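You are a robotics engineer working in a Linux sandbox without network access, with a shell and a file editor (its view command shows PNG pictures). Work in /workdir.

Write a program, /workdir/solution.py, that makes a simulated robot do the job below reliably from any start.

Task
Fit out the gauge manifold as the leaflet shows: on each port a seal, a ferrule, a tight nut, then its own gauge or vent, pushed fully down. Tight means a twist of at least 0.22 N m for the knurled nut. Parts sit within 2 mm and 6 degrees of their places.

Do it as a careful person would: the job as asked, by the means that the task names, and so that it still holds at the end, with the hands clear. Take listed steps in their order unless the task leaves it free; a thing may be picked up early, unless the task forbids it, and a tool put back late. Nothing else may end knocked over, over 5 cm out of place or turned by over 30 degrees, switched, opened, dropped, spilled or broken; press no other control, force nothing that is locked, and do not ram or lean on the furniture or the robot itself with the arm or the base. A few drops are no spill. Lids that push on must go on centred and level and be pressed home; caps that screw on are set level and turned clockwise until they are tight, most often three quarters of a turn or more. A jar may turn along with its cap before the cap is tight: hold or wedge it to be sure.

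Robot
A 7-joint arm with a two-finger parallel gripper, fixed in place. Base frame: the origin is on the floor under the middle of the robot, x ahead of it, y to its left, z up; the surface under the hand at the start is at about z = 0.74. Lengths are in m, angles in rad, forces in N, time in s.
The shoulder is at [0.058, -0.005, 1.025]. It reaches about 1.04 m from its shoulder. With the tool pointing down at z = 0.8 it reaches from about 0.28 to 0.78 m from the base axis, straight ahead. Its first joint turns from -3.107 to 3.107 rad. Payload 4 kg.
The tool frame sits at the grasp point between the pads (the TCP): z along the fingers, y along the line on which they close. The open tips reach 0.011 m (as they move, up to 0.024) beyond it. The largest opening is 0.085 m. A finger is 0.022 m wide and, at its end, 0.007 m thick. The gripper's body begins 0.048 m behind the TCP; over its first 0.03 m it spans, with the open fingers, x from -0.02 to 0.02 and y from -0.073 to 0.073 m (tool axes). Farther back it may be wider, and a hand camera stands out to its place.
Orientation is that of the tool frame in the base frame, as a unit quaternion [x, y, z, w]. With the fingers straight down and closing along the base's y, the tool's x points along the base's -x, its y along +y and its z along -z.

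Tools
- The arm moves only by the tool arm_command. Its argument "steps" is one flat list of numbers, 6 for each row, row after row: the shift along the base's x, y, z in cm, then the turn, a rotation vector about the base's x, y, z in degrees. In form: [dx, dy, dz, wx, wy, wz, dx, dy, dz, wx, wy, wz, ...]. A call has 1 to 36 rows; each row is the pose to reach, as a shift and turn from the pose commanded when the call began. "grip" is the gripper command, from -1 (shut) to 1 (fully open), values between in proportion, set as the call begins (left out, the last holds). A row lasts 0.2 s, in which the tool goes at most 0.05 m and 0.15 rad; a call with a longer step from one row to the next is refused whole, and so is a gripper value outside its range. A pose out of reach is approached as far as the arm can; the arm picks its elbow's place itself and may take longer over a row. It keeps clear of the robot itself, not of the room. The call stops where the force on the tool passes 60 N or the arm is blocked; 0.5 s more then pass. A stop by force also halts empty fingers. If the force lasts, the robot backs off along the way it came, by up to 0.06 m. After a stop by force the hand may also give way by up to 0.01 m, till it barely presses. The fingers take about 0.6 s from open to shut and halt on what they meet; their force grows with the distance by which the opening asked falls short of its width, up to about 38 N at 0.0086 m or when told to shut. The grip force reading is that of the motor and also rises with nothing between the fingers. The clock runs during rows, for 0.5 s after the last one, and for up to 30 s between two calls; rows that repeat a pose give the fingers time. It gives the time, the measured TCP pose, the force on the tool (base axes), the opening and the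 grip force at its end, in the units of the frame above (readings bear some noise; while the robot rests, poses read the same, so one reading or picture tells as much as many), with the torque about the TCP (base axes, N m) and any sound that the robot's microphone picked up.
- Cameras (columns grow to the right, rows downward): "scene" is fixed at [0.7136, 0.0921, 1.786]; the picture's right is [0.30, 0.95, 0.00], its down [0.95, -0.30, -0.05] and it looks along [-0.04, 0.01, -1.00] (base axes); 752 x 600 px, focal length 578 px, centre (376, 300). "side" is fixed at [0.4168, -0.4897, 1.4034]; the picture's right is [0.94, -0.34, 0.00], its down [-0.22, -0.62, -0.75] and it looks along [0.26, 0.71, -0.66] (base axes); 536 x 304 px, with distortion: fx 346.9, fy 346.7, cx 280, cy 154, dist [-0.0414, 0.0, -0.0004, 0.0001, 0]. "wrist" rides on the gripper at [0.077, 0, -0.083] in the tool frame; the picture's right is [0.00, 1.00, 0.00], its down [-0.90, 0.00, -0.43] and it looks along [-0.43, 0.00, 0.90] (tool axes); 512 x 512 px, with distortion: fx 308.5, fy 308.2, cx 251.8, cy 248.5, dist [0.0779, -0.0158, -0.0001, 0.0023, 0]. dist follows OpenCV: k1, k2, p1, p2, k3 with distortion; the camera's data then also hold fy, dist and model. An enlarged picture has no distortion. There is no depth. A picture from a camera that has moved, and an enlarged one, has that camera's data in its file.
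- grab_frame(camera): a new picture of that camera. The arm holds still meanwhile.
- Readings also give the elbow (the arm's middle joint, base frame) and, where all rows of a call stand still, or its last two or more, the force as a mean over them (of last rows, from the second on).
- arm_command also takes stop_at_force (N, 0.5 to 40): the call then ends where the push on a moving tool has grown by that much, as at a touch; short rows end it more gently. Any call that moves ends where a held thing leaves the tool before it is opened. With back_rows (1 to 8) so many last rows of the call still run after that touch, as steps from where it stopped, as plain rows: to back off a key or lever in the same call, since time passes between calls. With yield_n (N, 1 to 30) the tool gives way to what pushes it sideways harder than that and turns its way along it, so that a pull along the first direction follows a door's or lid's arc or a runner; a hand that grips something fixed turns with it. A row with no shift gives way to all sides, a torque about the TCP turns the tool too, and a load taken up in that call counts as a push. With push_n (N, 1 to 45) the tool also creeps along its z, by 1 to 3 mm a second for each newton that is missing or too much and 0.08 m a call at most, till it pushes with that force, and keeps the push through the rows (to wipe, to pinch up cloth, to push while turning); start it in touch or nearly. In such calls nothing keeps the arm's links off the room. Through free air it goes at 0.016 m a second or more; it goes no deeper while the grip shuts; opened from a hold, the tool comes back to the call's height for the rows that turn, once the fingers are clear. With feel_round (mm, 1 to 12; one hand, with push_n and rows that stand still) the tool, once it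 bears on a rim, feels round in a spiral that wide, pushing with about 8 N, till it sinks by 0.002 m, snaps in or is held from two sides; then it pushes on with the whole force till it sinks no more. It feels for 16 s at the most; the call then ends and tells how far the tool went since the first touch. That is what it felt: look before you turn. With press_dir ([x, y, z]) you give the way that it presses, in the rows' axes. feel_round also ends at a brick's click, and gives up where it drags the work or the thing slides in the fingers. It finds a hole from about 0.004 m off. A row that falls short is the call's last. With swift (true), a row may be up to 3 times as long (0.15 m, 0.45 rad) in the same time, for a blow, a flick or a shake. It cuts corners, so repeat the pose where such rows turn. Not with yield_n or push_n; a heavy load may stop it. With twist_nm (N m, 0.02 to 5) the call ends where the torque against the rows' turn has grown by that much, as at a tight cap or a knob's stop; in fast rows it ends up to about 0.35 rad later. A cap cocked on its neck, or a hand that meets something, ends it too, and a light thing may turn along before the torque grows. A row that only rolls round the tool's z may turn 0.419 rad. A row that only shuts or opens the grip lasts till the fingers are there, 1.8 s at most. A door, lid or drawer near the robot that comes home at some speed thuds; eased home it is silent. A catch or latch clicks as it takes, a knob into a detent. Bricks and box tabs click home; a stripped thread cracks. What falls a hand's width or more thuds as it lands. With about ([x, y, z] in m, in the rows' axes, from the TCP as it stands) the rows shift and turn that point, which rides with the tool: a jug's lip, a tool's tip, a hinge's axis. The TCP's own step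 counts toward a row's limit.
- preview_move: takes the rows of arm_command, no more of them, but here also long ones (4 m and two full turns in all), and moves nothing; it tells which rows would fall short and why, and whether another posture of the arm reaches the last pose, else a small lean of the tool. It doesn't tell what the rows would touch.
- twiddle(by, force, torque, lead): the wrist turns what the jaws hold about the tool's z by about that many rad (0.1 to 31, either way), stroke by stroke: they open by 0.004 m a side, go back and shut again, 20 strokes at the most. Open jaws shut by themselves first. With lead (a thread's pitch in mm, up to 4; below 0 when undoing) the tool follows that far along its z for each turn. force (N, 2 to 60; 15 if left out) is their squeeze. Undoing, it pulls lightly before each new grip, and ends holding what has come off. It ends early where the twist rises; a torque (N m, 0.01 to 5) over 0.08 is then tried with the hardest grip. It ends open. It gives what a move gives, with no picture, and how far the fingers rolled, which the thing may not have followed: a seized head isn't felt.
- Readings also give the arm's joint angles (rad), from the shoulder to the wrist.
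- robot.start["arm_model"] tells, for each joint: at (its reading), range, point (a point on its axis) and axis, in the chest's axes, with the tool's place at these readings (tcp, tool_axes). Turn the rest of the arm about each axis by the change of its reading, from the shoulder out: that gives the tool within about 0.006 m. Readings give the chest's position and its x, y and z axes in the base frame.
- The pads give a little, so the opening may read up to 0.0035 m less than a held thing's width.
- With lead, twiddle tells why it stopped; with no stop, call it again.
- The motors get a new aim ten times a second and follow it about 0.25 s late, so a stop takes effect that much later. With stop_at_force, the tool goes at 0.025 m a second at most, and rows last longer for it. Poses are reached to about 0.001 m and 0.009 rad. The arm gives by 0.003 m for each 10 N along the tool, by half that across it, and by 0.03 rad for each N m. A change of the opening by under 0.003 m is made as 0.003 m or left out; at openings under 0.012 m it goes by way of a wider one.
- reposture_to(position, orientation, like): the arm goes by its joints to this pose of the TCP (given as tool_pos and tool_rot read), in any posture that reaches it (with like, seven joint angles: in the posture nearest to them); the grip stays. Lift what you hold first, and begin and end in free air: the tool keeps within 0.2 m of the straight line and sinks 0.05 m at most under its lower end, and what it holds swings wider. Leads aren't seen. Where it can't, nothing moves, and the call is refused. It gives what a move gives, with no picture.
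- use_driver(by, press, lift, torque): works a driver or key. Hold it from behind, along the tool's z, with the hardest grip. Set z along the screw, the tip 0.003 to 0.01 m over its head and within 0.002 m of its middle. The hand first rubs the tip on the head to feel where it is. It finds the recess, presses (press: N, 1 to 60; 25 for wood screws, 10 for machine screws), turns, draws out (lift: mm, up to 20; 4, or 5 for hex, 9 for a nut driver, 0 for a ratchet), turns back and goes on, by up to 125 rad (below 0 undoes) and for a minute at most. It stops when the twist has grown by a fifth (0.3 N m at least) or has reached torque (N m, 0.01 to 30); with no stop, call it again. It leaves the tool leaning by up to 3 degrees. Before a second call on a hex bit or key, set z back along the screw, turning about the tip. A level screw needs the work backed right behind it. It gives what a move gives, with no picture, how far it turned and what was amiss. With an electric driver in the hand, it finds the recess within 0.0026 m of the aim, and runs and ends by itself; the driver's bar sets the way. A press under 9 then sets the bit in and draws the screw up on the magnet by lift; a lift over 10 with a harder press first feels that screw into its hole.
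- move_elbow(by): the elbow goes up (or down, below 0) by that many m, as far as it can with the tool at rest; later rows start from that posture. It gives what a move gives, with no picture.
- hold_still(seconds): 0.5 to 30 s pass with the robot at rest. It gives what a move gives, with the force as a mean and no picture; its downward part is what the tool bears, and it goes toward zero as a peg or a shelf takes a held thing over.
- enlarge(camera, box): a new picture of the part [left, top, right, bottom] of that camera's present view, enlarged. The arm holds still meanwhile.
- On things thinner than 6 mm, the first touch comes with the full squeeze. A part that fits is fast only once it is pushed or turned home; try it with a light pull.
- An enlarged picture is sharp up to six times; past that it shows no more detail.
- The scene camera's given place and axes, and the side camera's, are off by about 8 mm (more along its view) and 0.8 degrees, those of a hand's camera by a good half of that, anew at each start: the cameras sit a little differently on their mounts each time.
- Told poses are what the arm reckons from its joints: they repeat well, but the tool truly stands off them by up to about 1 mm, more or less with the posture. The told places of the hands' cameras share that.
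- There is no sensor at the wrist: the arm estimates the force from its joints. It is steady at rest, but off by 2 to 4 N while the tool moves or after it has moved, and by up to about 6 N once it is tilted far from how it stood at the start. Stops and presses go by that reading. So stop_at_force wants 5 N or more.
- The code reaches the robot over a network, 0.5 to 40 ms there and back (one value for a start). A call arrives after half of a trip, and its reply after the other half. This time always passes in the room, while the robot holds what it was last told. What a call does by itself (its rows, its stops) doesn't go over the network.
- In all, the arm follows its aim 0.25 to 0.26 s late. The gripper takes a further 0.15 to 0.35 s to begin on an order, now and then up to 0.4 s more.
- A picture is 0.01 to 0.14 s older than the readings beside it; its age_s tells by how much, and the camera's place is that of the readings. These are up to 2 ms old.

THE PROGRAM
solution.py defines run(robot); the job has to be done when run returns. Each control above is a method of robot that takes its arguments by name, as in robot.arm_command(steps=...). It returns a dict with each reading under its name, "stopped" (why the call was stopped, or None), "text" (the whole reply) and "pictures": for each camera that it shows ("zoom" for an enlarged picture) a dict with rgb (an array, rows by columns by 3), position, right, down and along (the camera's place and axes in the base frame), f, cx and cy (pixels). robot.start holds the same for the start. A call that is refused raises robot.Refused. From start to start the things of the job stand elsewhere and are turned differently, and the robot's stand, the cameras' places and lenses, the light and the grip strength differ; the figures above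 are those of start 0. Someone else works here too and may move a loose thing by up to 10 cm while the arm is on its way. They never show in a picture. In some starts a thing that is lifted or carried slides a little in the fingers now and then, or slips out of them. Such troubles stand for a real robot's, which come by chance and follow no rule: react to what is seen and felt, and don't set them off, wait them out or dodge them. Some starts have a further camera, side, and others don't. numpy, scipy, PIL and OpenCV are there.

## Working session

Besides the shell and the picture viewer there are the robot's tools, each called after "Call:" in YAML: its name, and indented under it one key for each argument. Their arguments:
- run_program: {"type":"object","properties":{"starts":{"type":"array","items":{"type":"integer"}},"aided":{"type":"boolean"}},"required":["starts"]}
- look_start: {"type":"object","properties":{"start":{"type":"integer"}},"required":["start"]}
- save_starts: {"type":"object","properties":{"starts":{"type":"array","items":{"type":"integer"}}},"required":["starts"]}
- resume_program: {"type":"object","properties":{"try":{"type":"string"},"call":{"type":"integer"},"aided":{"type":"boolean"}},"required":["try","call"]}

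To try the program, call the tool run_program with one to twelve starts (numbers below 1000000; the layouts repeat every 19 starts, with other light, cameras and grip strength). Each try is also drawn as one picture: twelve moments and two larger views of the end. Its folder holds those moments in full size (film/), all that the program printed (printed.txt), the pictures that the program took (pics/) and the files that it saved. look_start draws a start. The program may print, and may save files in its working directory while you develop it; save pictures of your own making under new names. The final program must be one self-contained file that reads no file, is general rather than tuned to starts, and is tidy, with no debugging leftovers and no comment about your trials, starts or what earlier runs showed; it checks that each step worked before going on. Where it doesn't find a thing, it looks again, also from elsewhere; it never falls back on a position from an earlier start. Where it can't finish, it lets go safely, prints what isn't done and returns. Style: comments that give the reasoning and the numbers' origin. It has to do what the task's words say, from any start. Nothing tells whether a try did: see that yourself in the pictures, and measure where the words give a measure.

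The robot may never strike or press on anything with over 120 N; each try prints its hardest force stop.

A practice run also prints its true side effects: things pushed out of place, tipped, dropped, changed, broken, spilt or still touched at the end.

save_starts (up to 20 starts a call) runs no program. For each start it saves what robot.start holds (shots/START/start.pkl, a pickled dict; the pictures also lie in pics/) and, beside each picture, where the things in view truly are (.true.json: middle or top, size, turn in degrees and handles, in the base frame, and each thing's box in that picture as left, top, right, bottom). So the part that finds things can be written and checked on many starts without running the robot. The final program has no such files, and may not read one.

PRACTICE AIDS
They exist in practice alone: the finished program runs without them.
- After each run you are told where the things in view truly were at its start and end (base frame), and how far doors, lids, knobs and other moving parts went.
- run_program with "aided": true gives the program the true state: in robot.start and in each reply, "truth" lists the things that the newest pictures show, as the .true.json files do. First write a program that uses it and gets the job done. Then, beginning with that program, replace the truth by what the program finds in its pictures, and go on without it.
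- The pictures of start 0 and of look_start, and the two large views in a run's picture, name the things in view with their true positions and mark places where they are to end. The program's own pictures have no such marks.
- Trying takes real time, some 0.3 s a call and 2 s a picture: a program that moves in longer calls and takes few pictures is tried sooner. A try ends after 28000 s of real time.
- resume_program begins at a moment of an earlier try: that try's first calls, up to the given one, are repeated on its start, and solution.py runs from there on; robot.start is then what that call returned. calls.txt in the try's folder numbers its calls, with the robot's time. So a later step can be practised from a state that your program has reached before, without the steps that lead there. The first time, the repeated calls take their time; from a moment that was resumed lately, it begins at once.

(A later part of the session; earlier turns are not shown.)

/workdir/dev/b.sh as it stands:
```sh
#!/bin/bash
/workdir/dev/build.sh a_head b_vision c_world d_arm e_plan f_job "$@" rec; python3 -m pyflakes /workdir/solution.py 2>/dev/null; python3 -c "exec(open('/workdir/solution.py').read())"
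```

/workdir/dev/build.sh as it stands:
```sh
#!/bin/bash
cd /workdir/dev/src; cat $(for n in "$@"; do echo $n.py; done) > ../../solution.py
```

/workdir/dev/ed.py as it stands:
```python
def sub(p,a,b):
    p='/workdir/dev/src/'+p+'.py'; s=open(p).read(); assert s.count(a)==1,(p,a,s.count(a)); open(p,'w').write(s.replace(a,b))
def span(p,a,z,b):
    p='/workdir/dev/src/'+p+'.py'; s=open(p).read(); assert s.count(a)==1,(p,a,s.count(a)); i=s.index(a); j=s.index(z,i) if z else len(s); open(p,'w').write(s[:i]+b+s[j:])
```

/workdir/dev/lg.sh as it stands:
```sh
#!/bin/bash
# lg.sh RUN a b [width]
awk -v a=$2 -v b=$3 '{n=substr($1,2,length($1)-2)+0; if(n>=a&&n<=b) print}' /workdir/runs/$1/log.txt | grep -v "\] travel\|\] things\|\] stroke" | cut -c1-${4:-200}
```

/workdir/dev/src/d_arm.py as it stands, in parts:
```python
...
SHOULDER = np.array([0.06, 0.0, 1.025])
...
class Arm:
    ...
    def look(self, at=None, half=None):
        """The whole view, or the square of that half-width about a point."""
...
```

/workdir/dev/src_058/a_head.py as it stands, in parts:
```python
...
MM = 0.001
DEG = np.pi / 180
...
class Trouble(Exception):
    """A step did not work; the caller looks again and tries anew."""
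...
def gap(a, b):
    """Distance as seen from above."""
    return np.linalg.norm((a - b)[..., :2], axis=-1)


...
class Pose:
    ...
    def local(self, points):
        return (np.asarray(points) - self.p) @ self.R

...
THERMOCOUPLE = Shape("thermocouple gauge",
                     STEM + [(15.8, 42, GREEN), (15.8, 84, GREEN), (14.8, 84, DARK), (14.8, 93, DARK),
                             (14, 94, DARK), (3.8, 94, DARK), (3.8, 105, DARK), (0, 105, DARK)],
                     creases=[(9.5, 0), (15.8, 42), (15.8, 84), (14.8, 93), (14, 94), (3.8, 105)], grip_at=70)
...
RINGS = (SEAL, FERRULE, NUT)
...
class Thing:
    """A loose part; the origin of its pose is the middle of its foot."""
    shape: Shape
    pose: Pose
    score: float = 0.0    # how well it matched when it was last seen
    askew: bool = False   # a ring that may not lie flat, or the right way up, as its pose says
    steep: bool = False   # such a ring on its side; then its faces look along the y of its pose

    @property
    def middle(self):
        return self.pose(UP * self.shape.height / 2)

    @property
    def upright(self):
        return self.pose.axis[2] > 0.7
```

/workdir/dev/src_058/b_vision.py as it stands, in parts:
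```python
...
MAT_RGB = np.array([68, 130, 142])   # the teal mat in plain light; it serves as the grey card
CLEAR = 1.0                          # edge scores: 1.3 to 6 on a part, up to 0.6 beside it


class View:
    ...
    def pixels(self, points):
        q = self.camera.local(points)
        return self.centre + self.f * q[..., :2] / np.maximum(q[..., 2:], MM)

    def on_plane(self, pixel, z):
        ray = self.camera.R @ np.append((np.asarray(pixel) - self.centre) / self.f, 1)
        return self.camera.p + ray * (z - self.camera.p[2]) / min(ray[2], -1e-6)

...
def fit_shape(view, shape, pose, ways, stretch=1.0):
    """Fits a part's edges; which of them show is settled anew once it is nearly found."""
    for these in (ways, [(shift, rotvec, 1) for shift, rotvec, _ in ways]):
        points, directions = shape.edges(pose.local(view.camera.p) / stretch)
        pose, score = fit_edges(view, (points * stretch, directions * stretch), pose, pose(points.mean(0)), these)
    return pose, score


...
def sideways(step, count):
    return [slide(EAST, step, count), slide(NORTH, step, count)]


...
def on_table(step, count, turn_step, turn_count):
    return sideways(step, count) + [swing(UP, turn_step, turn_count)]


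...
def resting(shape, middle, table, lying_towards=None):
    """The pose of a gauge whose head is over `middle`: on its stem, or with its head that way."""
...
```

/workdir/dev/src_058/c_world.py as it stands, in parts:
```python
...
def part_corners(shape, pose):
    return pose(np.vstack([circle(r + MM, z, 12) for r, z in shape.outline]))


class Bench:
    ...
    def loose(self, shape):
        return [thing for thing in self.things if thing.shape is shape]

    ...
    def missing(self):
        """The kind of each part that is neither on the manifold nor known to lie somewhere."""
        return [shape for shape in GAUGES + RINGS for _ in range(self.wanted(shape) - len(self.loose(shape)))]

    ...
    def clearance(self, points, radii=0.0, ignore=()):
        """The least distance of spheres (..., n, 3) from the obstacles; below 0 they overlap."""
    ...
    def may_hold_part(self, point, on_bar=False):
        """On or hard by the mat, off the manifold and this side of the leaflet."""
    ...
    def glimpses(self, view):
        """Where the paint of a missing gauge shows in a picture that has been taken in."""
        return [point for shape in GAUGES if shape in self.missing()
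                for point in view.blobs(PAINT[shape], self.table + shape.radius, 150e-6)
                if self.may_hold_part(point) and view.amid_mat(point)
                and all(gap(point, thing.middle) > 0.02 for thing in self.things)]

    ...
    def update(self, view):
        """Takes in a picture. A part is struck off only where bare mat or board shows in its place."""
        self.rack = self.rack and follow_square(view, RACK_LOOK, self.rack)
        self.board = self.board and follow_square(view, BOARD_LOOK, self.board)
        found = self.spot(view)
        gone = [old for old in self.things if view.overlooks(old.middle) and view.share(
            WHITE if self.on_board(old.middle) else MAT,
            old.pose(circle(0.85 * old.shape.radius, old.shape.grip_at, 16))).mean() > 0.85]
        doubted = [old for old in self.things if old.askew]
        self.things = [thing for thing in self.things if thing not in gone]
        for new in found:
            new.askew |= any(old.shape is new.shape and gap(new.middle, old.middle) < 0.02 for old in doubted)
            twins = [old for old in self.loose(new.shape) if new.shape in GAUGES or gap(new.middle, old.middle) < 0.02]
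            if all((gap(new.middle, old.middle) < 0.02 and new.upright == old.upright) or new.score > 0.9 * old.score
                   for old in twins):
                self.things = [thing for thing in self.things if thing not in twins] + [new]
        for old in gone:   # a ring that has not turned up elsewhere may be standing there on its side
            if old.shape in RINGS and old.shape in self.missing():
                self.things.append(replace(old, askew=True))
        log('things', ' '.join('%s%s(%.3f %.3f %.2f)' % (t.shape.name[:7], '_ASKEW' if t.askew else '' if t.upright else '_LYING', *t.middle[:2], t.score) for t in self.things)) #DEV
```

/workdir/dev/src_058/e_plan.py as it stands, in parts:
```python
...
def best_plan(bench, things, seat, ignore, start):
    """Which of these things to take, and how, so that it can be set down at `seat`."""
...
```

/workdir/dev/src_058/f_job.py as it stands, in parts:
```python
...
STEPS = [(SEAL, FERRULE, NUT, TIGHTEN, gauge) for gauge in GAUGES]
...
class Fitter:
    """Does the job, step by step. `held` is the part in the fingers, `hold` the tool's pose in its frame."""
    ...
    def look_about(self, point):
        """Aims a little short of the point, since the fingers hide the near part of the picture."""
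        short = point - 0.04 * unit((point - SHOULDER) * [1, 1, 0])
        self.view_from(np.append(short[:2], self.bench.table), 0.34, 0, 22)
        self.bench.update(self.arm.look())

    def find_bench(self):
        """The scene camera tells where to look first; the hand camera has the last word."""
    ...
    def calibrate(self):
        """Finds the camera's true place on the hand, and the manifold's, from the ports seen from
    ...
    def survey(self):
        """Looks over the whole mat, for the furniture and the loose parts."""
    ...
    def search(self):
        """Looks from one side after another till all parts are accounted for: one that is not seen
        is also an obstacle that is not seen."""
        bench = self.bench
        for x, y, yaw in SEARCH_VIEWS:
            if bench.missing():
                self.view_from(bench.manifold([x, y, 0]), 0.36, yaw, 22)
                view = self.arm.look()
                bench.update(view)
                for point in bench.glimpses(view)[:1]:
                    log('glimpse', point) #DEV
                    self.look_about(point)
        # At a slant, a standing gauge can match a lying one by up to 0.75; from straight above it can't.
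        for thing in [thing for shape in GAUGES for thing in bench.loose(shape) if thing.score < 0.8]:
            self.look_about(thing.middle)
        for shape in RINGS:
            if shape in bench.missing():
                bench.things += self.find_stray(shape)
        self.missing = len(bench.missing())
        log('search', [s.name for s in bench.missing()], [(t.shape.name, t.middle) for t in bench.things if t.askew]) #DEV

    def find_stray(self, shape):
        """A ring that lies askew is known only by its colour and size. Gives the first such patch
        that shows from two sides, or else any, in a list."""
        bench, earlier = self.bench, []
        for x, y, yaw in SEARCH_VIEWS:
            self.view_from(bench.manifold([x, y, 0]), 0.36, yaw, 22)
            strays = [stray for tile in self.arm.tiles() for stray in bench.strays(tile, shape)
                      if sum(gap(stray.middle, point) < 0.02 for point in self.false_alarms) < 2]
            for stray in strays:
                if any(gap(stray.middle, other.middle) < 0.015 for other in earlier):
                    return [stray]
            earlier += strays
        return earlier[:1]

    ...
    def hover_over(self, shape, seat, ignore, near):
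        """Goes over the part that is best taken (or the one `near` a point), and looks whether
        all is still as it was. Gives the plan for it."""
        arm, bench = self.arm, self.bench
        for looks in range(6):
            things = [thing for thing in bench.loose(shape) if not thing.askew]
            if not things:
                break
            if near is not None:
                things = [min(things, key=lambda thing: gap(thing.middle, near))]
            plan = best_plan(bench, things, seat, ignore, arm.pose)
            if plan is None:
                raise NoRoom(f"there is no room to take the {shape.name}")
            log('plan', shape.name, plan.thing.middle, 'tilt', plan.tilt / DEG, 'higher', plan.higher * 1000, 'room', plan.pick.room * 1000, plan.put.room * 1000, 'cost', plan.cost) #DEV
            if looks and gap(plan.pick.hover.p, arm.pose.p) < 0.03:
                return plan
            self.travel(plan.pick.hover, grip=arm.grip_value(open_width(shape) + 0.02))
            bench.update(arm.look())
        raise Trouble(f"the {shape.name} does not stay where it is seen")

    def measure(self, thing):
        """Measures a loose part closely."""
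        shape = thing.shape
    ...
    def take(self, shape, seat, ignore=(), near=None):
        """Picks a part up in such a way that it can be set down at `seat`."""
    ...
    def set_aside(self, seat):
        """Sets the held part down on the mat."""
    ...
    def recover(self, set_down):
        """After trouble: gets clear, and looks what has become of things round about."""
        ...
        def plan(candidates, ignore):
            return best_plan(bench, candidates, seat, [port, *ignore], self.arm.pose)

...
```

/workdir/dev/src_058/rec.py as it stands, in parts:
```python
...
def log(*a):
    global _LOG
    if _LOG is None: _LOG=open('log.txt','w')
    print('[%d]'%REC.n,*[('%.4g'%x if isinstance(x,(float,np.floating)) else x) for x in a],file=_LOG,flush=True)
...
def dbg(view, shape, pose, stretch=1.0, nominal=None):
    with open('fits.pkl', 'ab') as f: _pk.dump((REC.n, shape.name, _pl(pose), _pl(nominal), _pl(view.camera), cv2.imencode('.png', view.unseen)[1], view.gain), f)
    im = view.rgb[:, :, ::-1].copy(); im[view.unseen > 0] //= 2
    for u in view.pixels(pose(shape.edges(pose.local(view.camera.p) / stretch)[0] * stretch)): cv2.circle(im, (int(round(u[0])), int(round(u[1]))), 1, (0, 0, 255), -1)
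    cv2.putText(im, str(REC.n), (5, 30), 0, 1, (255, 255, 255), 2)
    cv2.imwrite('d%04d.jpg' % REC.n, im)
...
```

View /workdir/v/a.png

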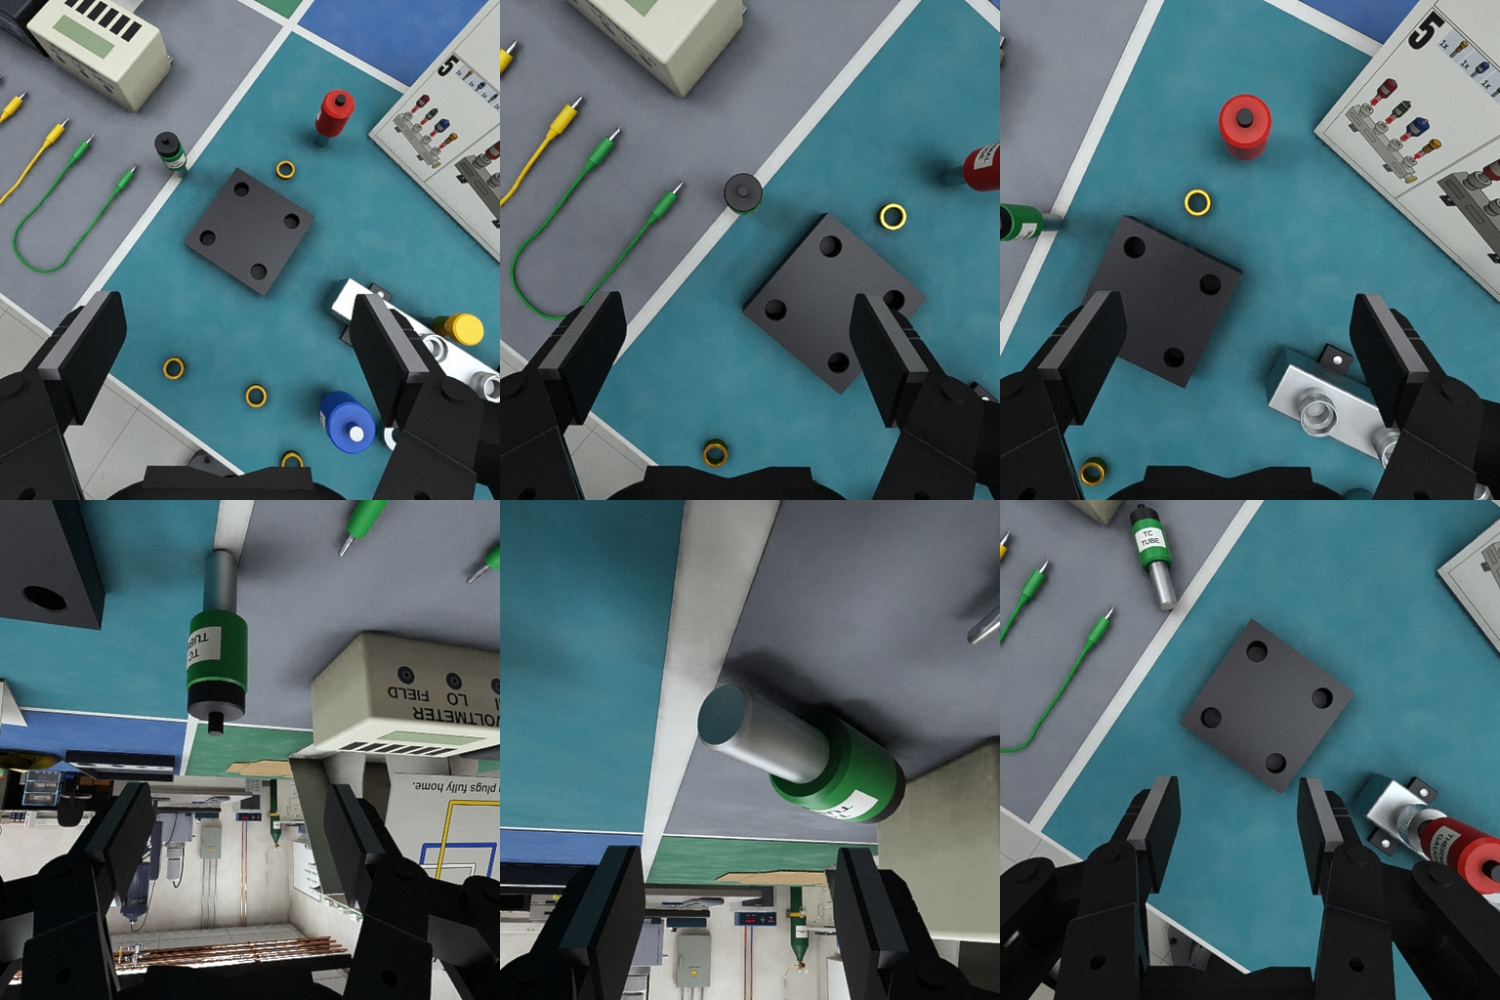

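```bash
cd /workdir && python3 - <<'E'
import sys; sys.path.insert(0,'dev')
from ed import sub
sub('f_job','''                    self.look_about(point)
        # At a slant, a standing gauge can match a lying one by up to 0.75; from straight above it can't.
        for thing in [thing for shape in GAUGES for thing in bench.loose(shape) if thing.score < 0.8]:
            self.look_about(thing.middle)
        for shape in RINGS:
''','''                    self.look_about(point)
            for thing in (thing for shape in GAUGES for thing in bench.loose(shape) if thing.score < SURE):
                self.confirm(thing)
        for shape in RINGS:
''')
sub('f_job','''    def find_stray(self, shape):''','''    def confirm(self, thing):
        """Finds a gauge anew from straight above: at a slant, a standing one can pass for one that
        lies with its stem in the same place. Where its colours don't stand out, its edges decide."""
        shape, bench = thing.shape, self.bench
        bench.things.remove(thing)
        self.look_about(thing.middle)
        if not bench.loose(shape):
            view = self.arm.look(thing.middle, 0.1)
            fits = [fit_shape(view, shape, resting(shape, thing.pose.p, bench.table), sideways(MM, 30))]
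            if not thing.upright:
                fits.append(fit_shape(view, shape, thing.pose, on_table(MM, 6, 2 * DEG, 4)))
            pose, score = max(fits, key=lambda fit: fit[1])
            log('confirm', shape.name, thing.middle, thing.upright, [(p.p, round(float(s), 2)) for p, s in fits]) #DEV
            dbg(view, shape, pose, 1.0, thing.pose) #DEV
            if score > CLEAR:
                bench.things.append(Thing(shape, pose))
        for found in bench.loose(shape):
            found.score = max(found.score, SURE)

    def find_stray(self, shape):''')
sub('f_job','''            bench.update(arm.look())
        raise Trouble(f"the {shape.name} does not stay''','''            bench.update(arm.look())
            if shape in GAUGES and not looks and plan.thing in bench.things:   # it was not seen anew
                log('unseen', shape.name) #DEV
                self.confirm(plan.thing)
        raise Trouble(f"the {shape.name} does not stay''')
sub('b_vision','''CLEAR = 1.0                          # edge scores: 1.3 to 6 on a part, up to 0.6 beside it
''','''CLEAR = 1.0                          # edge scores: 1.3 to 6 on a part, up to 0.6 beside it
SURE = 0.8                           # colour scores: a standing gauge matches a lying one by up to 0.75
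''')
sub('c_world','''            if all((gap(new.middle, old.middle) < 0.02 and new.upright == old.upright) or new.score > 0.9 * old.score
                   for old in twins):
                self.things''','''            for old in twins:
                if gap(new.middle, old.middle) < 0.02 and new.upright == old.upright:
                    new.score = max(new.score, old.score)
            if all(new.score > 0.9 * old.score for old in twins):
                self.things''')
sub('a_head','''    score: float = 0.0    # how well it matched when it was last seen''','''    score: float = 0.0    # the best that it has matched in this place''')
E
cat > dev/src/x19.py <<'E'

def _work(self):
    self.find_bench(); self.calibrate(); self.survey(); self.search()
    b = self.bench; rng = np.random.default_rng(int(abs(self.arm.mount).sum() * 1e9) % 2**31)
    def check(tag):
        for t in self.robot.grab_frame(camera='scene').get('truth') or []:
            for s in GAUGES:
                if s.name == t['name']:
                    L = b.loose(s)
                    ok = L and gap(L[0].middle, np.array(t['centre'])) < 0.012 and L[0].upright == (t['tilt'] < 45)
                    if not ok or s is THERMOCOUPLE: log('CHECK', tag, s.name, 'ok' if ok else 'WRONG', np.array(t['centre']), t['tilt'], b.manifold.local(t['centre']), L and (L[0].middle, L[0].upright))
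    check('start')
    for shape in (THERMOCOUPLE, THERMOCOUPLE, THERMOCOUPLE, GAUGES[rng.integers(4)]):
        try:
            for _ in range(60):
                if not b.loose(shape): break
                k = rng.integers(3)
                if k == 0: p = b.manifold([rng.uniform(0.42, 0.445), rng.uniform(-0.2, 0.2), 0])
                elif k == 1: p = b.manifold([-rng.uniform(0.40, 0.43), rng.uniform(-0.2, 0.2), 0])
                else: p = b.rack([rng.choice([-1, 1]) * 0.09, rng.uniform(-0.06, 0.06), 0])
                if not 0.4 < gap(p, SHOULDER) < 0.85 or not b.may_hold_part(p): continue
                seat = resting(shape, p, b.table)
                if not best_plan(b, b.loose(shape), seat, [], self.arm.pose): continue
                self.take(shape, seat); self.set_aside(seat)
                log('LAID', shape.name, k, b.manifold.local(p))
                b.things = [t for t in b.things if t.shape is not shape]
                self.survey(); self.search(); check('moved')
                break
        except Trouble as e:
            log('HOOK TROUBLE', e); self.recover(True)
    self.done = {(s, p) for p in range(4) for s in STEPS[p]}
Fitter.work = _work
E
dev/b.sh x19
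```

```text
(no output)
```

Call:
run_program:
  starts: [1006,164,165,166,167,168]
  aided: true

```text
start 1006: the program ran to its end; ended at 269 s after 167 calls; force stops 0; side effects: none; picture: runs/061_start1006/film.png
truly, at the start (base frame, m): rubber seal middle [0.701, -0.187, 0.757], turned -102.0 degrees; brass ferrule middle [0.516, 0.282, 0.745], turned 55.0 degrees; thermal gauge middle [0.877, 0.398, 0.794], turned 172.0 degrees; rubber seal middle [0.713, -0.129, 0.757], turned -102.0 degrees; brass ferrule middle [0.473, 0.198, 0.745], turned 87.0 degrees; thermocouple gauge middle [0.717, 0.548, 0.793], turned -31.0 degrees; rubber seal middle [0.642, -0.175, 0.757], turned -102.0 degrees; brass ferrule middle [0.484, 0.392, 0.745], turned 139.0 degrees; cold cathode gauge middle [0.564, 0.197, 0.795], turned -106.0 degrees; rubber seal middle [0.655, -0.117, 0.757], turned -102.0 degrees; brass ferrule middle [0.805, 0.418, 0.745], turned 121.0 degrees; vent fitting middle [0.722, 0.137, 0.786], turned -58.0 degrees; knurled nut middle [0.579, 0.106, 0.749], turned 151.0 degrees; knurled nut middle [0.791, -0.284, 0.749], turned 143.0 degrees; knurled nut middle [0.567, -0.133, 0.749], turned 129.0 degrees; knurled nut middle [0.507, 0.058, 0.749], turned 46.0 degrees
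truly, at the end (base frame, m): rubber seal middle [0.701, -0.187, 0.757], turned -102.0 degrees; brass ferrule middle [0.516, 0.282, 0.745], turned 55.0 degrees; thermal gauge middle [0.877, 0.398, 0.794], turned 172.0 degrees; rubber seal middle [0.713, -0.129, 0.757], turned -102.0 degrees; brass ferrule middle [0.473, 0.198, 0.745], turned 87.0 degrees; thermocouple gauge middle [0.532, 0.536, 0.793], turned -51.0 degrees; rubber seal middle [0.642, -0.175, 0.757], turned -102.0 degrees; brass ferrule middle [0.484, 0.392, 0.745], turned 139.0 degrees; cold cathode gauge middle [0.564, 0.197, 0.795], turned -106.0 degrees; rubber seal middle [0.655, -0.117, 0.757], turned -102.0 degrees; brass ferrule middle [0.805, 0.418, 0.745], turned 121.0 degrees; vent fitting middle [0.722, 0.137, 0.786], turned -58.0 degrees; knurled nut middle [0.579, 0.106, 0.749], turned 151.0 degrees; knurled nut middle [0.791, -0.284, 0.749], turned 143.0 degrees; knurled nut middle [0.567, -0.133, 0.749], turned 129.0 degrees; knurled nut middle [0.507, 0.058, 0.749], turned 46.0 degrees
calls 167 wall 242

start 164: the program ran to its end; ended at 251 s after 143 calls; force stops 0; side effects: none; picture: runs/061_start164/film.png
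truly, at the start (base frame, m): rubber seal middle [0.729, -0.082, 0.757], turned -74.0 degrees; brass ferrule middle [0.543, 0.226, 0.745], turned -26.0 degrees; thermal gauge middle [0.397, 0.525, 0.76], turned -121.0 degrees; rubber seal middle [0.712, -0.024, 0.757], turned -74.0 degrees; brass ferrule middle [0.695, 0.172, 0.745], turned 153.0 degrees; thermocouple gauge middle [0.373, 0.459, 0.793], turned -63.0 degrees; rubber seal middle [0.671, -0.098, 0.757], turned -74.0 degrees; brass ferrule middle [0.667, 0.41, 0.745], turned 112.0 degrees; cold cathode gauge middle [0.476, 0.417, 0.765], turned -116.0 degrees; rubber seal middle [0.655, -0.04, 0.757], turned -74.0 degrees; brass ferrule middle [0.455, 0.185, 0.745], turned 35.0 degrees; vent fitting middle [0.343, 0.621, 0.754], turned -162.0 degrees; knurled nut middle [0.517, 0.043, 0.749], turned -105.0 degrees; knurled nut middle [0.411, 0.349, 0.749], turned -148.0 degrees; knurled nut middle [0.651, 0.094, 0.749], turned -177.0 degrees; knurled nut middle [0.436, -0.048, 0.749], turned -61.0 degrees
truly, at the end (base frame, m): rubber seal middle [0.729, -0.082, 0.757], turned -74.0 degrees; brass ferrule middle [0.543, 0.226, 0.745], turned -26.0 degrees; thermal gauge middle [0.397, 0.525, 0.76], turned -121.0 degrees; rubber seal middle [0.712, -0.024, 0.757], turned -74.0 degrees; brass ferrule middle [0.695, 0.172, 0.745], turned 153.0 degrees; thermocouple gauge middle [0.56, -0.149, 0.793], turned -33.0 degrees; rubber seal middle [0.671, -0.098, 0.757], turned -74.0 degrees; brass ferrule middle [0.667, 0.41, 0.745], turned 112.0 degrees; cold cathode gauge middle [0.476, 0.417, 0.765], turned -116.0 degrees; rubber seal middle [0.655, -0.04, 0.757], turned -74.0 degrees; brass ferrule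 middle [0.455, 0.185, 0.745], turned 35.0 degrees; vent fitting middle [0.343, 0.621, 0.754], turned -162.0 degrees; knurled nut middle [0.517, 0.043, 0.749], turned -105.0 degrees; knurled nut middle [0.411, 0.349, 0.749], turned -148.0 degrees; knurled nut middle [0.651, 0.094, 0.749], turned -177.0 degrees; knurled nut middle [0.436, -0.048, 0.749], turned -61.0 degrees
calls 143 wall 227

start 165: the program ran to its end; ended at 229 s after 130 calls; force stops 0; side effects: none; picture: runs/061_start165/film.png
truly, at the start (base frame, m): rubber seal middle [0.734, -0.182, 0.757], turned -113.0 degrees; brass ferrule middle [0.585, 0.008, 0.745], turned -151.0 degrees; thermal gauge middle [0.589, 0.123, 0.794], turned 118.0 degrees; rubber seal middle [0.758, -0.127, 0.757], turned -113.0 degrees; brass ferrule middle [0.773, 0.216, 0.745], turned -120.0 degrees; thermocouple gauge middle [0.571, 0.254, 0.793], turned 16.0 degrees; rubber seal middle [0.679, -0.159, 0.757], turned -113.0 degrees; brass ferrule middle [0.526, 0.128, 0.745], turned -133.0 degrees; cold cathode gauge middle [0.776, 0.462, 0.795], turned -6.0 degrees; rubber seal middle [0.702, -0.104, 0.757], turned -113.0 degrees; brass ferrule middle [0.549, 0.479, 0.745], turned -141.0 degrees; vent fitting middle [0.576, 0.41, 0.786], turned 172.0 degrees; knurled nut middle [0.767, 0.321, 0.749], turned 138.0 degrees; knurled nut middle [0.771, 0.005, 0.749], turned -141.0 degrees; knurled nut middle [0.56, -0.064, 0.749], turned -141.0 degrees; knurled nut middle [0.75, 0.11, 0.749], turned -48.0 degrees
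truly, at the end (base frame, m): rubber seal middle [0.734, -0.182, 0.757], turned -113.0 degrees; brass ferrule middle [0.585, 0.008, 0.745], turned -151.0 degrees; thermal gauge middle [0.7, 0.537, 0.794], turned 98.0 degrees; rubber seal middle [0.758, -0.127, 0.757], turned -113.0 degrees; brass ferrule middle [0.773, 0.216, 0.745], turned -120.0 degrees; thermocouple gauge middle [0.756, 0.362, 0.793], turned -14.0 degrees; rubber seal middle [0.679, -0.159, 0.757], turned -113.0 degrees; brass ferrule middle [0.526, 0.128, 0.745], turned -133.0 degrees; cold cathode gauge middle [0.776, 0.462, 0.795], turned -6.0 degrees; rubber seal middle [0.702, -0.104, 0.757], turned -113.0 degrees; brass ferrule middle [0.549, 0.479, 0.745], turned -141.0 degrees; vent fitting middle [0.576, 0.41, 0.786], turned 172.0 degrees; knurled nut middle [0.767, 0.321, 0.749], turned 138.0 degrees; knurled nut middle [0.771, 0.005, 0.749], turned -141.0 degrees; knurled nut middle [0.56, -0.064, 0.749], turned -141.0 degrees; knurled nut middle [0.75, 0.11, 0.749], turned -48.0 degrees
calls 130 wall 215

start 166: the program ran to its end; ended at 233 s after 134 calls; force stops 0; side effects: none; picture: runs/061_start166/film.png
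truly, at the start (base frame, m): rubber seal middle [0.627, -0.186, 0.757], turned -93.0 degrees; brass ferrule middle [0.568, 0.089, 0.745], turned 124.0 degrees; thermal gauge middle [0.545, 0.254, 0.794], turned -43.0 degrees; rubber seal middle [0.63, -0.126, 0.757], turned -93.0 degrees; brass ferrule middle [0.518, 0.056, 0.745], turned 5.0 degrees; thermocouple gauge middle [0.558, 0.423, 0.793], turned -57.0 degrees; rubber seal middle [0.568, -0.183, 0.757], turned -93.0 degrees; brass ferrule middle [0.581, 0.349, 0.745], turned -104.0 degrees; cold cathode gauge middle [0.749, 0.149, 0.795], turned -83.0 degrees; rubber seal middle [0.57, -0.124, 0.757], turned -93.0 degrees; brass ferrule middle [0.854, 0.237, 0.745], turned -164.0 degrees; vent fitting middle [0.639, 0.261, 0.786], turned 131.0 degrees; knurled nut middle [0.493, -0.151, 0.749], turned 15.0 degrees; knurled nut middle [0.47, -0.274, 0.749], turned 122.0 degrees; knurled nut middle [0.75, -0.144, 0.749], turned 36.0 degrees; knurled nut middle [0.561, -0.26, 0.749], turned -123.0 degrees
truly, at the end (base frame, m): rubber seal middle [0.627, -0.186, 0.757], turned -93.0 degrees; brass ferrule middle [0.568, 0.089, 0.745], turned 124.0 degrees; thermal gauge middle [0.545, 0.254, 0.794], turned -43.0 degrees; rubber seal middle [0.63, -0.126, 0.757], turned -93.0 degrees; brass ferrule middle [0.518, 0.056, 0.745], turned 5.0 degrees; thermocouple gauge middle [0.664, 0.45, 0.793], turned -87.0 degrees; rubber seal middle [0.568, -0.183, 0.757], turned -93.0 degrees; brass ferrule middle [0.581, 0.349, 0.745], turned -104.0 degrees; cold cathode gauge middle [0.749, 0.149, 0.795], turned -83.0 degrees; rubber seal middle [0.57, -0.124, 0.757], turned -93.0 degrees; brass ferrule middle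 [0.854, 0.237, 0.745], turned -164.0 degrees; vent fitting middle [0.735, 0.45, 0.786], turned 121.0 degrees; knurled nut middle [0.493, -0.151, 0.749], turned 15.0 degrees; knurled nut middle [0.47, -0.274, 0.749], turned 122.0 degrees; knurled nut middle [0.75, -0.144, 0.749], turned 36.0 degrees; knurled nut middle [0.561, -0.26, 0.749], turned -123.0 degrees
calls 134 wall 215

start 167: the program ran to its end; ended at 250 s after 141 calls; force stops 0; side effects: none; picture: runs/061_start167/film.png
truly, at the start (base frame, m): rubber seal middle [0.727, -0.2, 0.757], turned -99.0 degrees; brass ferrule middle [0.55, -0.07, 0.745], turned -33.0 degrees; thermal gauge middle [0.64, 0.527, 0.794], turned -82.0 degrees; rubber seal middle [0.736, -0.141, 0.757], turned -99.0 degrees; brass ferrule middle [0.563, 0.08, 0.745], turned -140.0 degrees; thermocouple gauge middle [0.575, 0.234, 0.793], turned -18.0 degrees; rubber seal middle [0.668, -0.191, 0.757], turned -99.0 degrees; brass ferrule middle [0.766, 0.222, 0.745], turned 42.0 degrees; cold cathode gauge middle [0.755, 0.303, 0.795], turned -104.0 degrees; rubber seal middle [0.677, -0.132, 0.757], turned -99.0 degrees; brass ferrule middle [0.483, 0.323, 0.745], turned -24.0 degrees; vent fitting middle [0.495, 0.424, 0.786], turned 6.0 degrees; knurled nut middle [0.461, -0.043, 0.749], turned 99.0 degrees; knurled nut middle [0.633, 0.099, 0.749], turned -66.0 degrees; knurled nut middle [0.554, -0.154, 0.749], turned 163.0 degrees; knurled nut middle [0.566, 0.001, 0.749], turned -30.0 degrees
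truly, at the end (base frame, m): rubber seal middle [0.727, -0.2, 0.757], turned -99.0 degrees; brass ferrule middle [0.55, -0.07, 0.745], turned -33.0 degrees; thermal gauge middle [0.64, 0.527, 0.794], turned -82.0 degrees; rubber seal middle [0.736, -0.141, 0.757], turned -99.0 degrees; brass ferrule middle [0.563, 0.08, 0.745], turned -140.0 degrees; thermocouple gauge middle [0.606, -0.296, 0.793], turned -48.0 degrees; rubber seal middle [0.668, -0.191, 0.757], turned -99.0 degrees; brass ferrule middle [0.766, 0.222, 0.745], turned 42.0 degrees; cold cathode gauge middle [0.755, 0.303, 0.795], turned -104.0 degrees; rubber seal middle [0.677, -0.132, 0.757], turned -99.0 degrees; brass ferrule middle [0.483, 0.323, 0.745], turned -24.0 degrees; vent fitting middle [0.656, -0.297, 0.786], turned -45.0 degrees; knurled nut middle [0.461, -0.043, 0.749], turned 99.0 degrees; knurled nut middle [0.633, 0.099, 0.749], turned -66.0 degrees; knurled nut middle [0.554, -0.154, 0.749], turned 163.0 degrees; knurled nut middle [0.566, 0.001, 0.749], turned -30.0 degrees
calls 141 wall 236

start 168: the program ran to its end; ended at 231 s after 129 calls; force stops 0; side effects: none; picture: runs/061_start168/film.png
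truly, at the start (base frame, m): rubber seal middle [0.665, -0.076, 0.757], turned -58.0 degrees; brass ferrule middle [0.416, 0.224, 0.745], turned 170.0 degrees; thermal gauge middle [0.473, 0.514, 0.794], turned -101.0 degrees; rubber seal middle [0.633, -0.025, 0.757], turned -58.0 degrees; brass ferrule middle [0.684, 0.231, 0.745], turned 63.0 degrees; thermocouple gauge middle [0.544, 0.392, 0.793], turned 31.0 degrees; rubber seal middle [0.614, -0.108, 0.757], turned -58.0 degrees; brass ferrule middle [0.572, 0.231, 0.745], turned 33.0 degrees; cold cathode gauge middle [0.531, 0.313, 0.795], turned 143.0 degrees; rubber seal middle [0.582, -0.057, 0.757], turned -58.0 degrees; brass ferrule middle [0.464, 0.267, 0.745], turned 166.0 degrees; vent fitting middle [0.591, 0.636, 0.786], turned -7.0 degrees; knurled nut middle [0.484, 0.087, 0.749], turned 70.0 degrees; knurled nut middle [0.549, 0.148, 0.749], turned -99.0 degrees; knurled nut middle [0.468, -0.142, 0.749], turned -74.0 degrees; knurled nut middle [0.501, -0.05, 0.749], turned 3.0 degrees
truly, at the end (base frame, m): rubber seal middle [0.665, -0.076, 0.757], turned -58.0 degrees; brass ferrule middle [0.416, 0.224, 0.745], turned 170.0 degrees; thermal gauge middle [0.473, 0.514, 0.794], turned -101.0 degrees; rubber seal middle [0.633, -0.025, 0.757], turned -58.0 degrees; brass ferrule middle [0.684, 0.231, 0.745], turned 63.0 degrees; thermocouple gauge middle [0.471, 0.638, 0.793], turned 9.0 degrees; rubber seal middle [0.614, -0.108, 0.757], turned -58.0 degrees; brass ferrule middle [0.572, 0.231, 0.745], turned 33.0 degrees; cold cathode gauge middle [0.747, -0.194, 0.795], turned 102.0 degrees; rubber seal middle [0.582, -0.057, 0.757], turned -58.0 degrees; brass ferrule middle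 [0.464, 0.267, 0.745], turned 166.0 degrees; vent fitting middle [0.591, 0.636, 0.786], turned -7.0 degrees; knurled nut middle [0.484, 0.087, 0.749], turned 70.0 degrees; knurled nut middle [0.549, 0.148, 0.749], turned -99.0 degrees; knurled nut middle [0.468, -0.142, 0.749], turned -74.0 degrees; knurled nut middle [0.501, -0.05, 0.749], turned 3.0 degrees
calls 129 wall 221
```

```bash
cd /workdir && grep -E "CHECK|confirm|unseen|TROUBLE|STOP" runs/061_start*/log.txt | sed 's/runs.061_start//; s/.log.txt//; s/array//g' | cut -c1-220
```

```text
1006:[56] confirm thermocouple gauge [0.7155 0.5483 0.7923] True [(([0.7154, 0.5493, 0.7398]), 3.2)]
1006:[57] CHECK start thermocouple gauge ok [0.717 0.548 0.793] 0 [ 0.4369 -0.0336  0.0532] (([0.7154, 0.5493, 0.7923]), np.True_)
1006:[59] unseen thermocouple gauge
1006:[62] confirm thermocouple gauge [0.7154 0.5493 0.7923] True [(([0.7155, 0.5489, 0.7398]), 3.26)]
1006:[86] CHECK moved thermocouple gauge ok [0.74  0.504 0.793] 0 [ 0.3929 -0.0565  0.0532] (([0.738 , 0.5049, 0.7923]), np.True_)
1006:[110] CHECK moved thermocouple gauge ok [0.585 0.54  0.793] 0 [0.429  0.0984 0.0532] (([0.5832, 0.5406, 0.7923]), np.True_)
1006:[112] unseen thermocouple gauge
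1006:[138] CHECK moved thermocouple gauge ok [0.684 0.499 0.793] 0 [ 0.388  -0.0005  0.0532] (([0.6829, 0.4999, 0.7923]), np.True_)
1006:[140] unseen thermocouple gauge
1006:[166] CHECK moved thermocouple gauge ok [0.532 0.536 0.793] 0 [0.4251 0.1514 0.0532] (([0.5303, 0.537 , 0.7923]), np.True_)
164:[40] CHECK start thermocouple gauge ok [0.373 0.459 0.793] 0 [0.1985 0.2122 0.0526] (([0.3741, 0.4595, 0.7929]), np.True_)
164:[64] CHECK moved thermocouple gauge ok [0.562 0.649 0.793] 0 [0.3885 0.0232 0.0526] (([0.5625, 0.6494, 0.7929]), np.True_)
164:[64] CHECK moved vent fitting WRONG [0.343 0.621 0.754] 84 [0.3605 0.2422 0.0136] (([0.3275, 0.6616, 0.7537]), np.False_)
164:[66] unseen thermocouple gauge
164:[92] CHECK moved thermocouple gauge ok [ 0.747 -0.154  0.793] 0 [-0.4145 -0.1617  0.0526] (([ 0.7473, -0.1539,  0.7929]), np.True_)
164:[92] CHECK moved vent fitting WRONG [0.343 0.621 0.754] 84 [0.3605 0.2422 0.0136] (([0.3275, 0.6616, 0.7537]), np.False_)
164:[116] CHECK moved thermocouple gauge ok [0.57  0.649 0.793] 0 [0.3885 0.0152 0.0526] (([0.5703, 0.6493, 0.7929]), np.True_)
164:[116] CHECK moved vent fitting WRONG [0.343 0.621 0.754] 84 [0.3605 0.2422 0.0136] (([0.3275, 0.6616, 0.7537]), np.False_)
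164:[118] unseen thermocouple gauge
164:[142] CHECK moved thermocouple gauge ok [ 0.56  -0.149  0.793] 0 [-0.4095  0.0253  0.0526] (([ 0.5608, -0.1486,  0.7929]), np.True_)
164:[142] CHECK moved vent fitting WRONG [0.343 0.621 0.754] 84 [0.3605 0.2422 0.0136] (([0.3275, 0.6616, 0.7537]), np.False_)
165:[32] CHECK start thermocouple gauge ok [0.571 0.254 0.793] 0 [0.0938 0.1134 0.0531] (([0.571 , 0.255 , 0.7924]), np.True_)
165:[54] CHECK moved thermocouple gauge ok [ 0.682 -0.27   0.793] 0 [-0.4302  0.0023  0.0531] (([ 0.682 , -0.2698,  0.7924]), np.True_)
165:[80] CHECK moved thermocouple gauge ok [ 0.584 -0.24   0.793] 0 [-0.4002  0.1004  0.0531] (([ 0.5834, -0.2397,  0.7924]), np.True_)
165:[104] confirm thermocouple gauge [0.7546 0.3623 0.7924] True [(([0.7554, 0.362 , 0.7399]), 2.07)]
165:[105] CHECK moved thermocouple gauge ok [0.756 0.362 0.793] 0 [ 0.2018 -0.0715  0.0531] (([0.7554, 0.362 , 0.7924]), np.True_)
165:[129] CHECK moved thermocouple gauge ok [0.756 0.362 0.793] 0 [ 0.2018 -0.0715  0.0531] (([0.7552, 0.3624, 0.7924]), np.True_)
166:[34] CHECK start thermocouple gauge ok [0.558 0.423 0.793] 0 [0.3624 0.1276 0.0524] (([0.5585, 0.4234, 0.7931]), np.True_)
166:[58] CHECK moved thermocouple gauge ok [0.726 0.451 0.793] 0 [ 0.3905 -0.0404  0.0524] (([0.7265, 0.4519, 0.7931]), np.True_)
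166:[60] unseen thermocouple gauge
166:[86] CHECK moved thermocouple gauge ok [ 0.666 -0.355  0.793] 0 [-0.4155  0.0191  0.0524] (([ 0.6662, -0.3549,  0.7931]), np.True_)
166:[110] confirm thermocouple gauge [0.6636 0.4501 0.7931] True [(([0.6643, 0.4502, 0.7406]), 2.72)]
166:[111] CHECK moved thermocouple gauge ok [0.664 0.45  0.793] 0 [0.3895 0.0216 0.0524] (([0.6643, 0.4502, 0.7931]), np.True_)
166:[133] CHECK moved thermocouple gauge ok [0.664 0.45  0.793] 0 [0.3895 0.0216 0.0524] (([0.6642, 0.4499, 0.7931]), np.True_)
167:[38] CHECK start thermocouple gauge ok [0.575 0.234 0.793] 0 [0.1248 0.1094 0.0524] (([0.5751, 0.2331, 0.7931]), np.True_)
167:[62] CHECK moved thermocouple gauge ok [ 0.742 -0.296  0.793] 0 [-0.4047 -0.059   0.0524] (([ 0.7417, -0.2969,  0.7931]), np.True_)
167:[64] unseen thermocouple gauge
167:[90] confirm thermocouple gauge [0.6951 0.498  0.7931] True [(([0.6955, 0.4985, 0.7406]), 2.42)]
167:[91] CHECK moved thermocouple gauge ok [0.696 0.5   0.793] 0 [ 0.3911 -0.0108  0.0524] (([0.6955, 0.4985, 0.7931]), np.True_)
167:[93] unseen thermocouple gauge
167:[96] confirm thermocouple gauge [0.6955 0.4985 0.7931] True [(([0.6952, 0.4986, 0.7406]), 2.4)]
167:[118] CHECK moved thermocouple gauge ok [ 0.606 -0.296  0.793] 0 [-0.4051  0.077   0.0524] (([ 0.6053, -0.2972,  0.7931]), np.True_)
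167:[140] CHECK moved thermocouple gauge ok [ 0.606 -0.296  0.793] 0 [-0.4051  0.077   0.0524] (([ 0.6053, -0.297 ,  0.7931]), np.True_)
168:[36] CHECK start thermocouple gauge ok [0.544 0.392 0.793] 0 [0.182  0.0915 0.0527] (([0.5438, 0.3921, 0.7928]), np.True_)
168:[60] CHECK moved thermocouple gauge ok [0.435 0.636 0.793] 0 [0.4259 0.2006 0.0527] (([0.4353, 0.6363, 0.7928]), np.True_)
168:[82] CHECK moved thermocouple gauge ok [ 0.637 -0.219  0.793] 0 [-0.429  -0.0019  0.0527] (([ 0.6367, -0.2195,  0.7928]), np.True_)
168:[106] CHECK moved thermocouple gauge ok [0.471 0.638 0.793] 0 [0.4279 0.1646 0.0527] (([0.4711, 0.638 , 0.7928]), np.True_)
168:[128] CHECK moved thermocouple gauge ok [0.471 0.638 0.793] 0 [0.4279 0.1646 0.0527] (([0.4705, 0.638 , 0.7928]), np.True_)
```

```bash
cd /workdir && grep "things" runs/061_start164/log.txt | grep -oE "^\[[0-9]+\]|vent fi[A-Z_]*\([^)]*\)" | paste -sd' ' | sed 's/\] \[/][/g' | cut -c1-1500; grep "things" runs/061_start1006/log.txt | grep -oE "^\[[0-9]+\]|thermoc[A-Z_]*\([^)]*\)" | paste -sd' ' | sed 's/\] \[/][/g' | cut -c1-700;  dev/lg.sh 061_start1006 30 56; ls runs/061_start164 | grep -E "p00[3-6]" | tr '\n' ' '
```

```text
[31][31][31][33][35][37][39] vent fi_LYING(0.344 0.621 0.88) [42] vent fi_LYING(0.343 0.623 0.90) [61] vent fi_LYING(0.343 0.623 0.90) [61] vent fi_LYING(0.343 0.623 0.90) [61] vent fi_LYING(0.343 0.623 0.90) [63] vent fi_LYING(0.327 0.662 0.84) [66] vent fi_LYING(0.327 0.662 0.84) [68] vent fi_LYING(0.327 0.662 0.84) [70] vent fi_LYING(0.327 0.662 0.84) [89] vent fi_LYING(0.327 0.662 0.84) [89] vent fi_LYING(0.327 0.662 0.84) [89] vent fi_LYING(0.327 0.662 0.84) [91] vent fi_LYING(0.327 0.662 0.84) [94] vent fi_LYING(0.327 0.662 0.84) [113] vent fi_LYING(0.327 0.662 0.84) [113] vent fi_LYING(0.327 0.662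 0.84) [113] vent fi_LYING(0.327 0.662 0.84) [115] vent fi_LYING(0.327 0.662 0.84) [118] vent fi_LYING(0.327 0.662 0.84) [120] vent fi_LYING(0.327 0.662 0.84) [122] vent fi_LYING(0.327 0.662 0.84) [141] vent fi_LYING(0.327 0.662 0.84) [141] vent fi_LYING(0.327 0.662 0.84) [141] vent fi_LYING(0.327 0.662 0.84)
[31][31][31][33][35][37][39][41][43][45][47][49][51][53] thermoc(0.715 0.548 0.68) [55][59] thermoc(0.715 0.549 0.80) [61][64] thermoc(0.716 0.549 0.80) [83][83][83] thermoc(0.738 0.506 0.62) [85] thermoc(0.738 0.505 0.71) [88] thermoc(0.738 0.505 0.80) [107][107][107] thermoc(0.583 0.542 0.64) [109] thermoc(0.583 0.541 0.58) [112] thermoc(0.583 0.541 0.80) [114] thermoc(0.582 0.541 0.61) [116] thermoc(0.582 0.541 0.80) [135][135][135] thermoc(0.682 0.499 0.75) [137] thermoc(0.683 0.500 0.59) [140] thermoc(0.683 0.500 0.80) [142] thermoc(0.682 0.500 0.59) [144] thermoc(0.682 0.500 0.80) [163][163][163] thermoc(0.530 0.538 0.74) [165] thermoc(0.530 0.537 0.62)
[31] rack 1.187 [0.6922 0.411  0.7398]
[31] leaflet 0.8304 [0.8706 0.141  0.7398] -104.9
[39] glimpse [0.7232 0.5631 0.7556]
[56] confirm thermocouple gauge [0.7155 0.5483 0.7923] True [(array([0.7154, 0.5493, 0.7398]), 3.2)]
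[56] search [] []
p0031_zoom.jpg p0033_zoom.jpg p0035_zoom.jpg p0037_zoom.jpg p0039_zoom.jpg p0040_scene.jpg p0042_zoom.jpg p0044_zoom.jpg p0049_zoom.jpg p0056_zoom.jpg p0057_zoom.jpg p0059_zoom.jpg p0061_zoom.jpg p0063_zoom.jpg p0064_scene.jpg p0066_zoom.jpg p0068_zoom.jpg 
```

```bash
cd /workdir && python3 -c "
import cv2,numpy as np,glob
a=[cv2.resize(cv2.imread(p),(500,500)) for p in ['runs/061_start164/p%04d_zoom.jpg'%i for i in (39,61,63)]+['runs/061_start1006/p%04d_zoom.jpg'%i for i in (31,39,53)]]
cv2.imwrite('v/a.png',np.vstack([np.hstack(a[:3]),np.hstack(a[3:6])]))"
```

```text
(no output)
```

View /workdir/v/a.png

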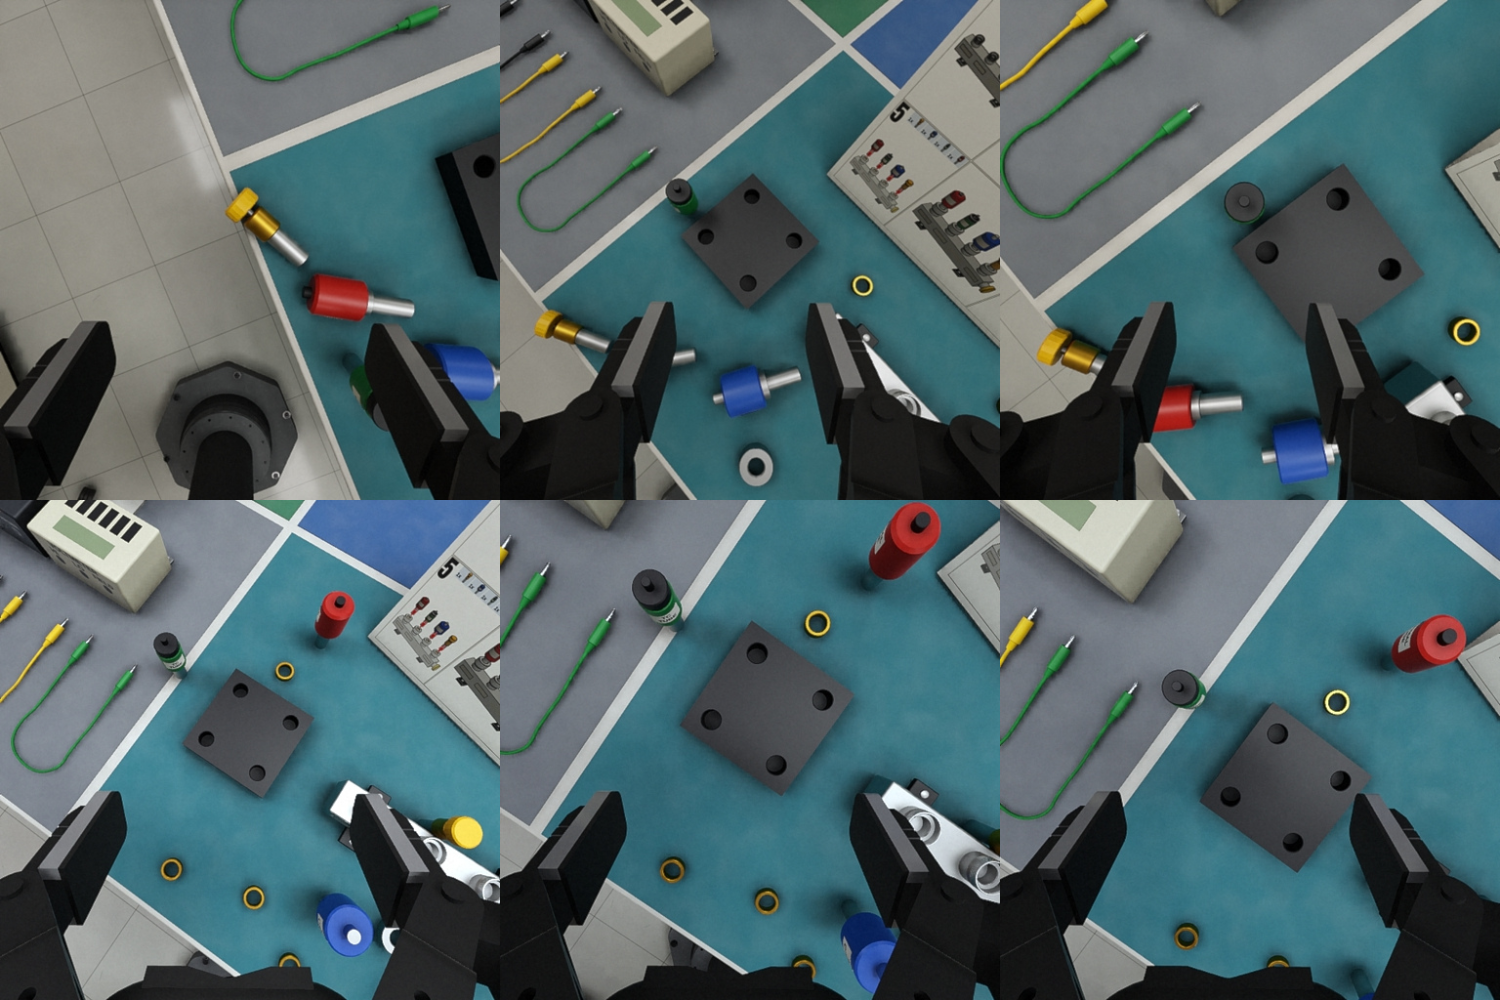

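```bash
cd /workdir && python3 - <<'E'
import sys; sys.path.insert(0,'dev')
from ed import sub
sub('c_world','''        """Where the paint of a missing gauge shows in a picture that has been taken in."""
        return [point for shape in GAUGES if shape in self.missing()
''','''        """Missing gauges whose paint shows in a picture that has been taken in, as if they stood there."""
        return [Thing(shape, resting(shape, view.on_plane(view.pixels(point), self.table + shape.grip_at), self.table))
                for shape in GAUGES if shape in self.missing()
''')
sub('f_job','''                for point in bench.glimpses(view)[:1]:
                    log('glimpse', point) #DEV
                    self.look_about(point)
''','''                for guess in bench.glimpses(view)[:2]:
                    if not bench.loose(guess.shape):
                        log('glimpse', guess.shape.name, guess.middle) #DEV
                        self.confirm(guess)
''')
sub('f_job','''        bench.things.remove(thing)
        self.look_about(thing.middle)
''','''        bench.things = [other for other in bench.things if other is not thing]
        self.look_about(thing.middle)
''')
sub('f_job','''            if score > CLEAR:
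                bench.things.append(Thing(shape, pose))
''','''            if score > CLEAR and bench.clearance(part_corners(shape, pose)) > -8 * MM:   # a nut is round too
                bench.things.append(Thing(shape, pose))
''')
E
sed -i 's/for shape in (THERMOCOUPLE, THERMOCOUPLE, THERMOCOUPLE, GAUGES\[rng.integers(4)\]):/for shape in (THERMOCOUPLE, THERMOCOUPLE, VENT, THERMOCOUPLE):/; s/k = rng.integers(3)/k = rng.choice([0, 0, 0, 0, 1, 2])/; s/rng.uniform(0.42, 0.445)/rng.uniform(0.43, 0.46)/' dev/src/x19.py; dev/b.sh x19
```

```text
(no output)
```

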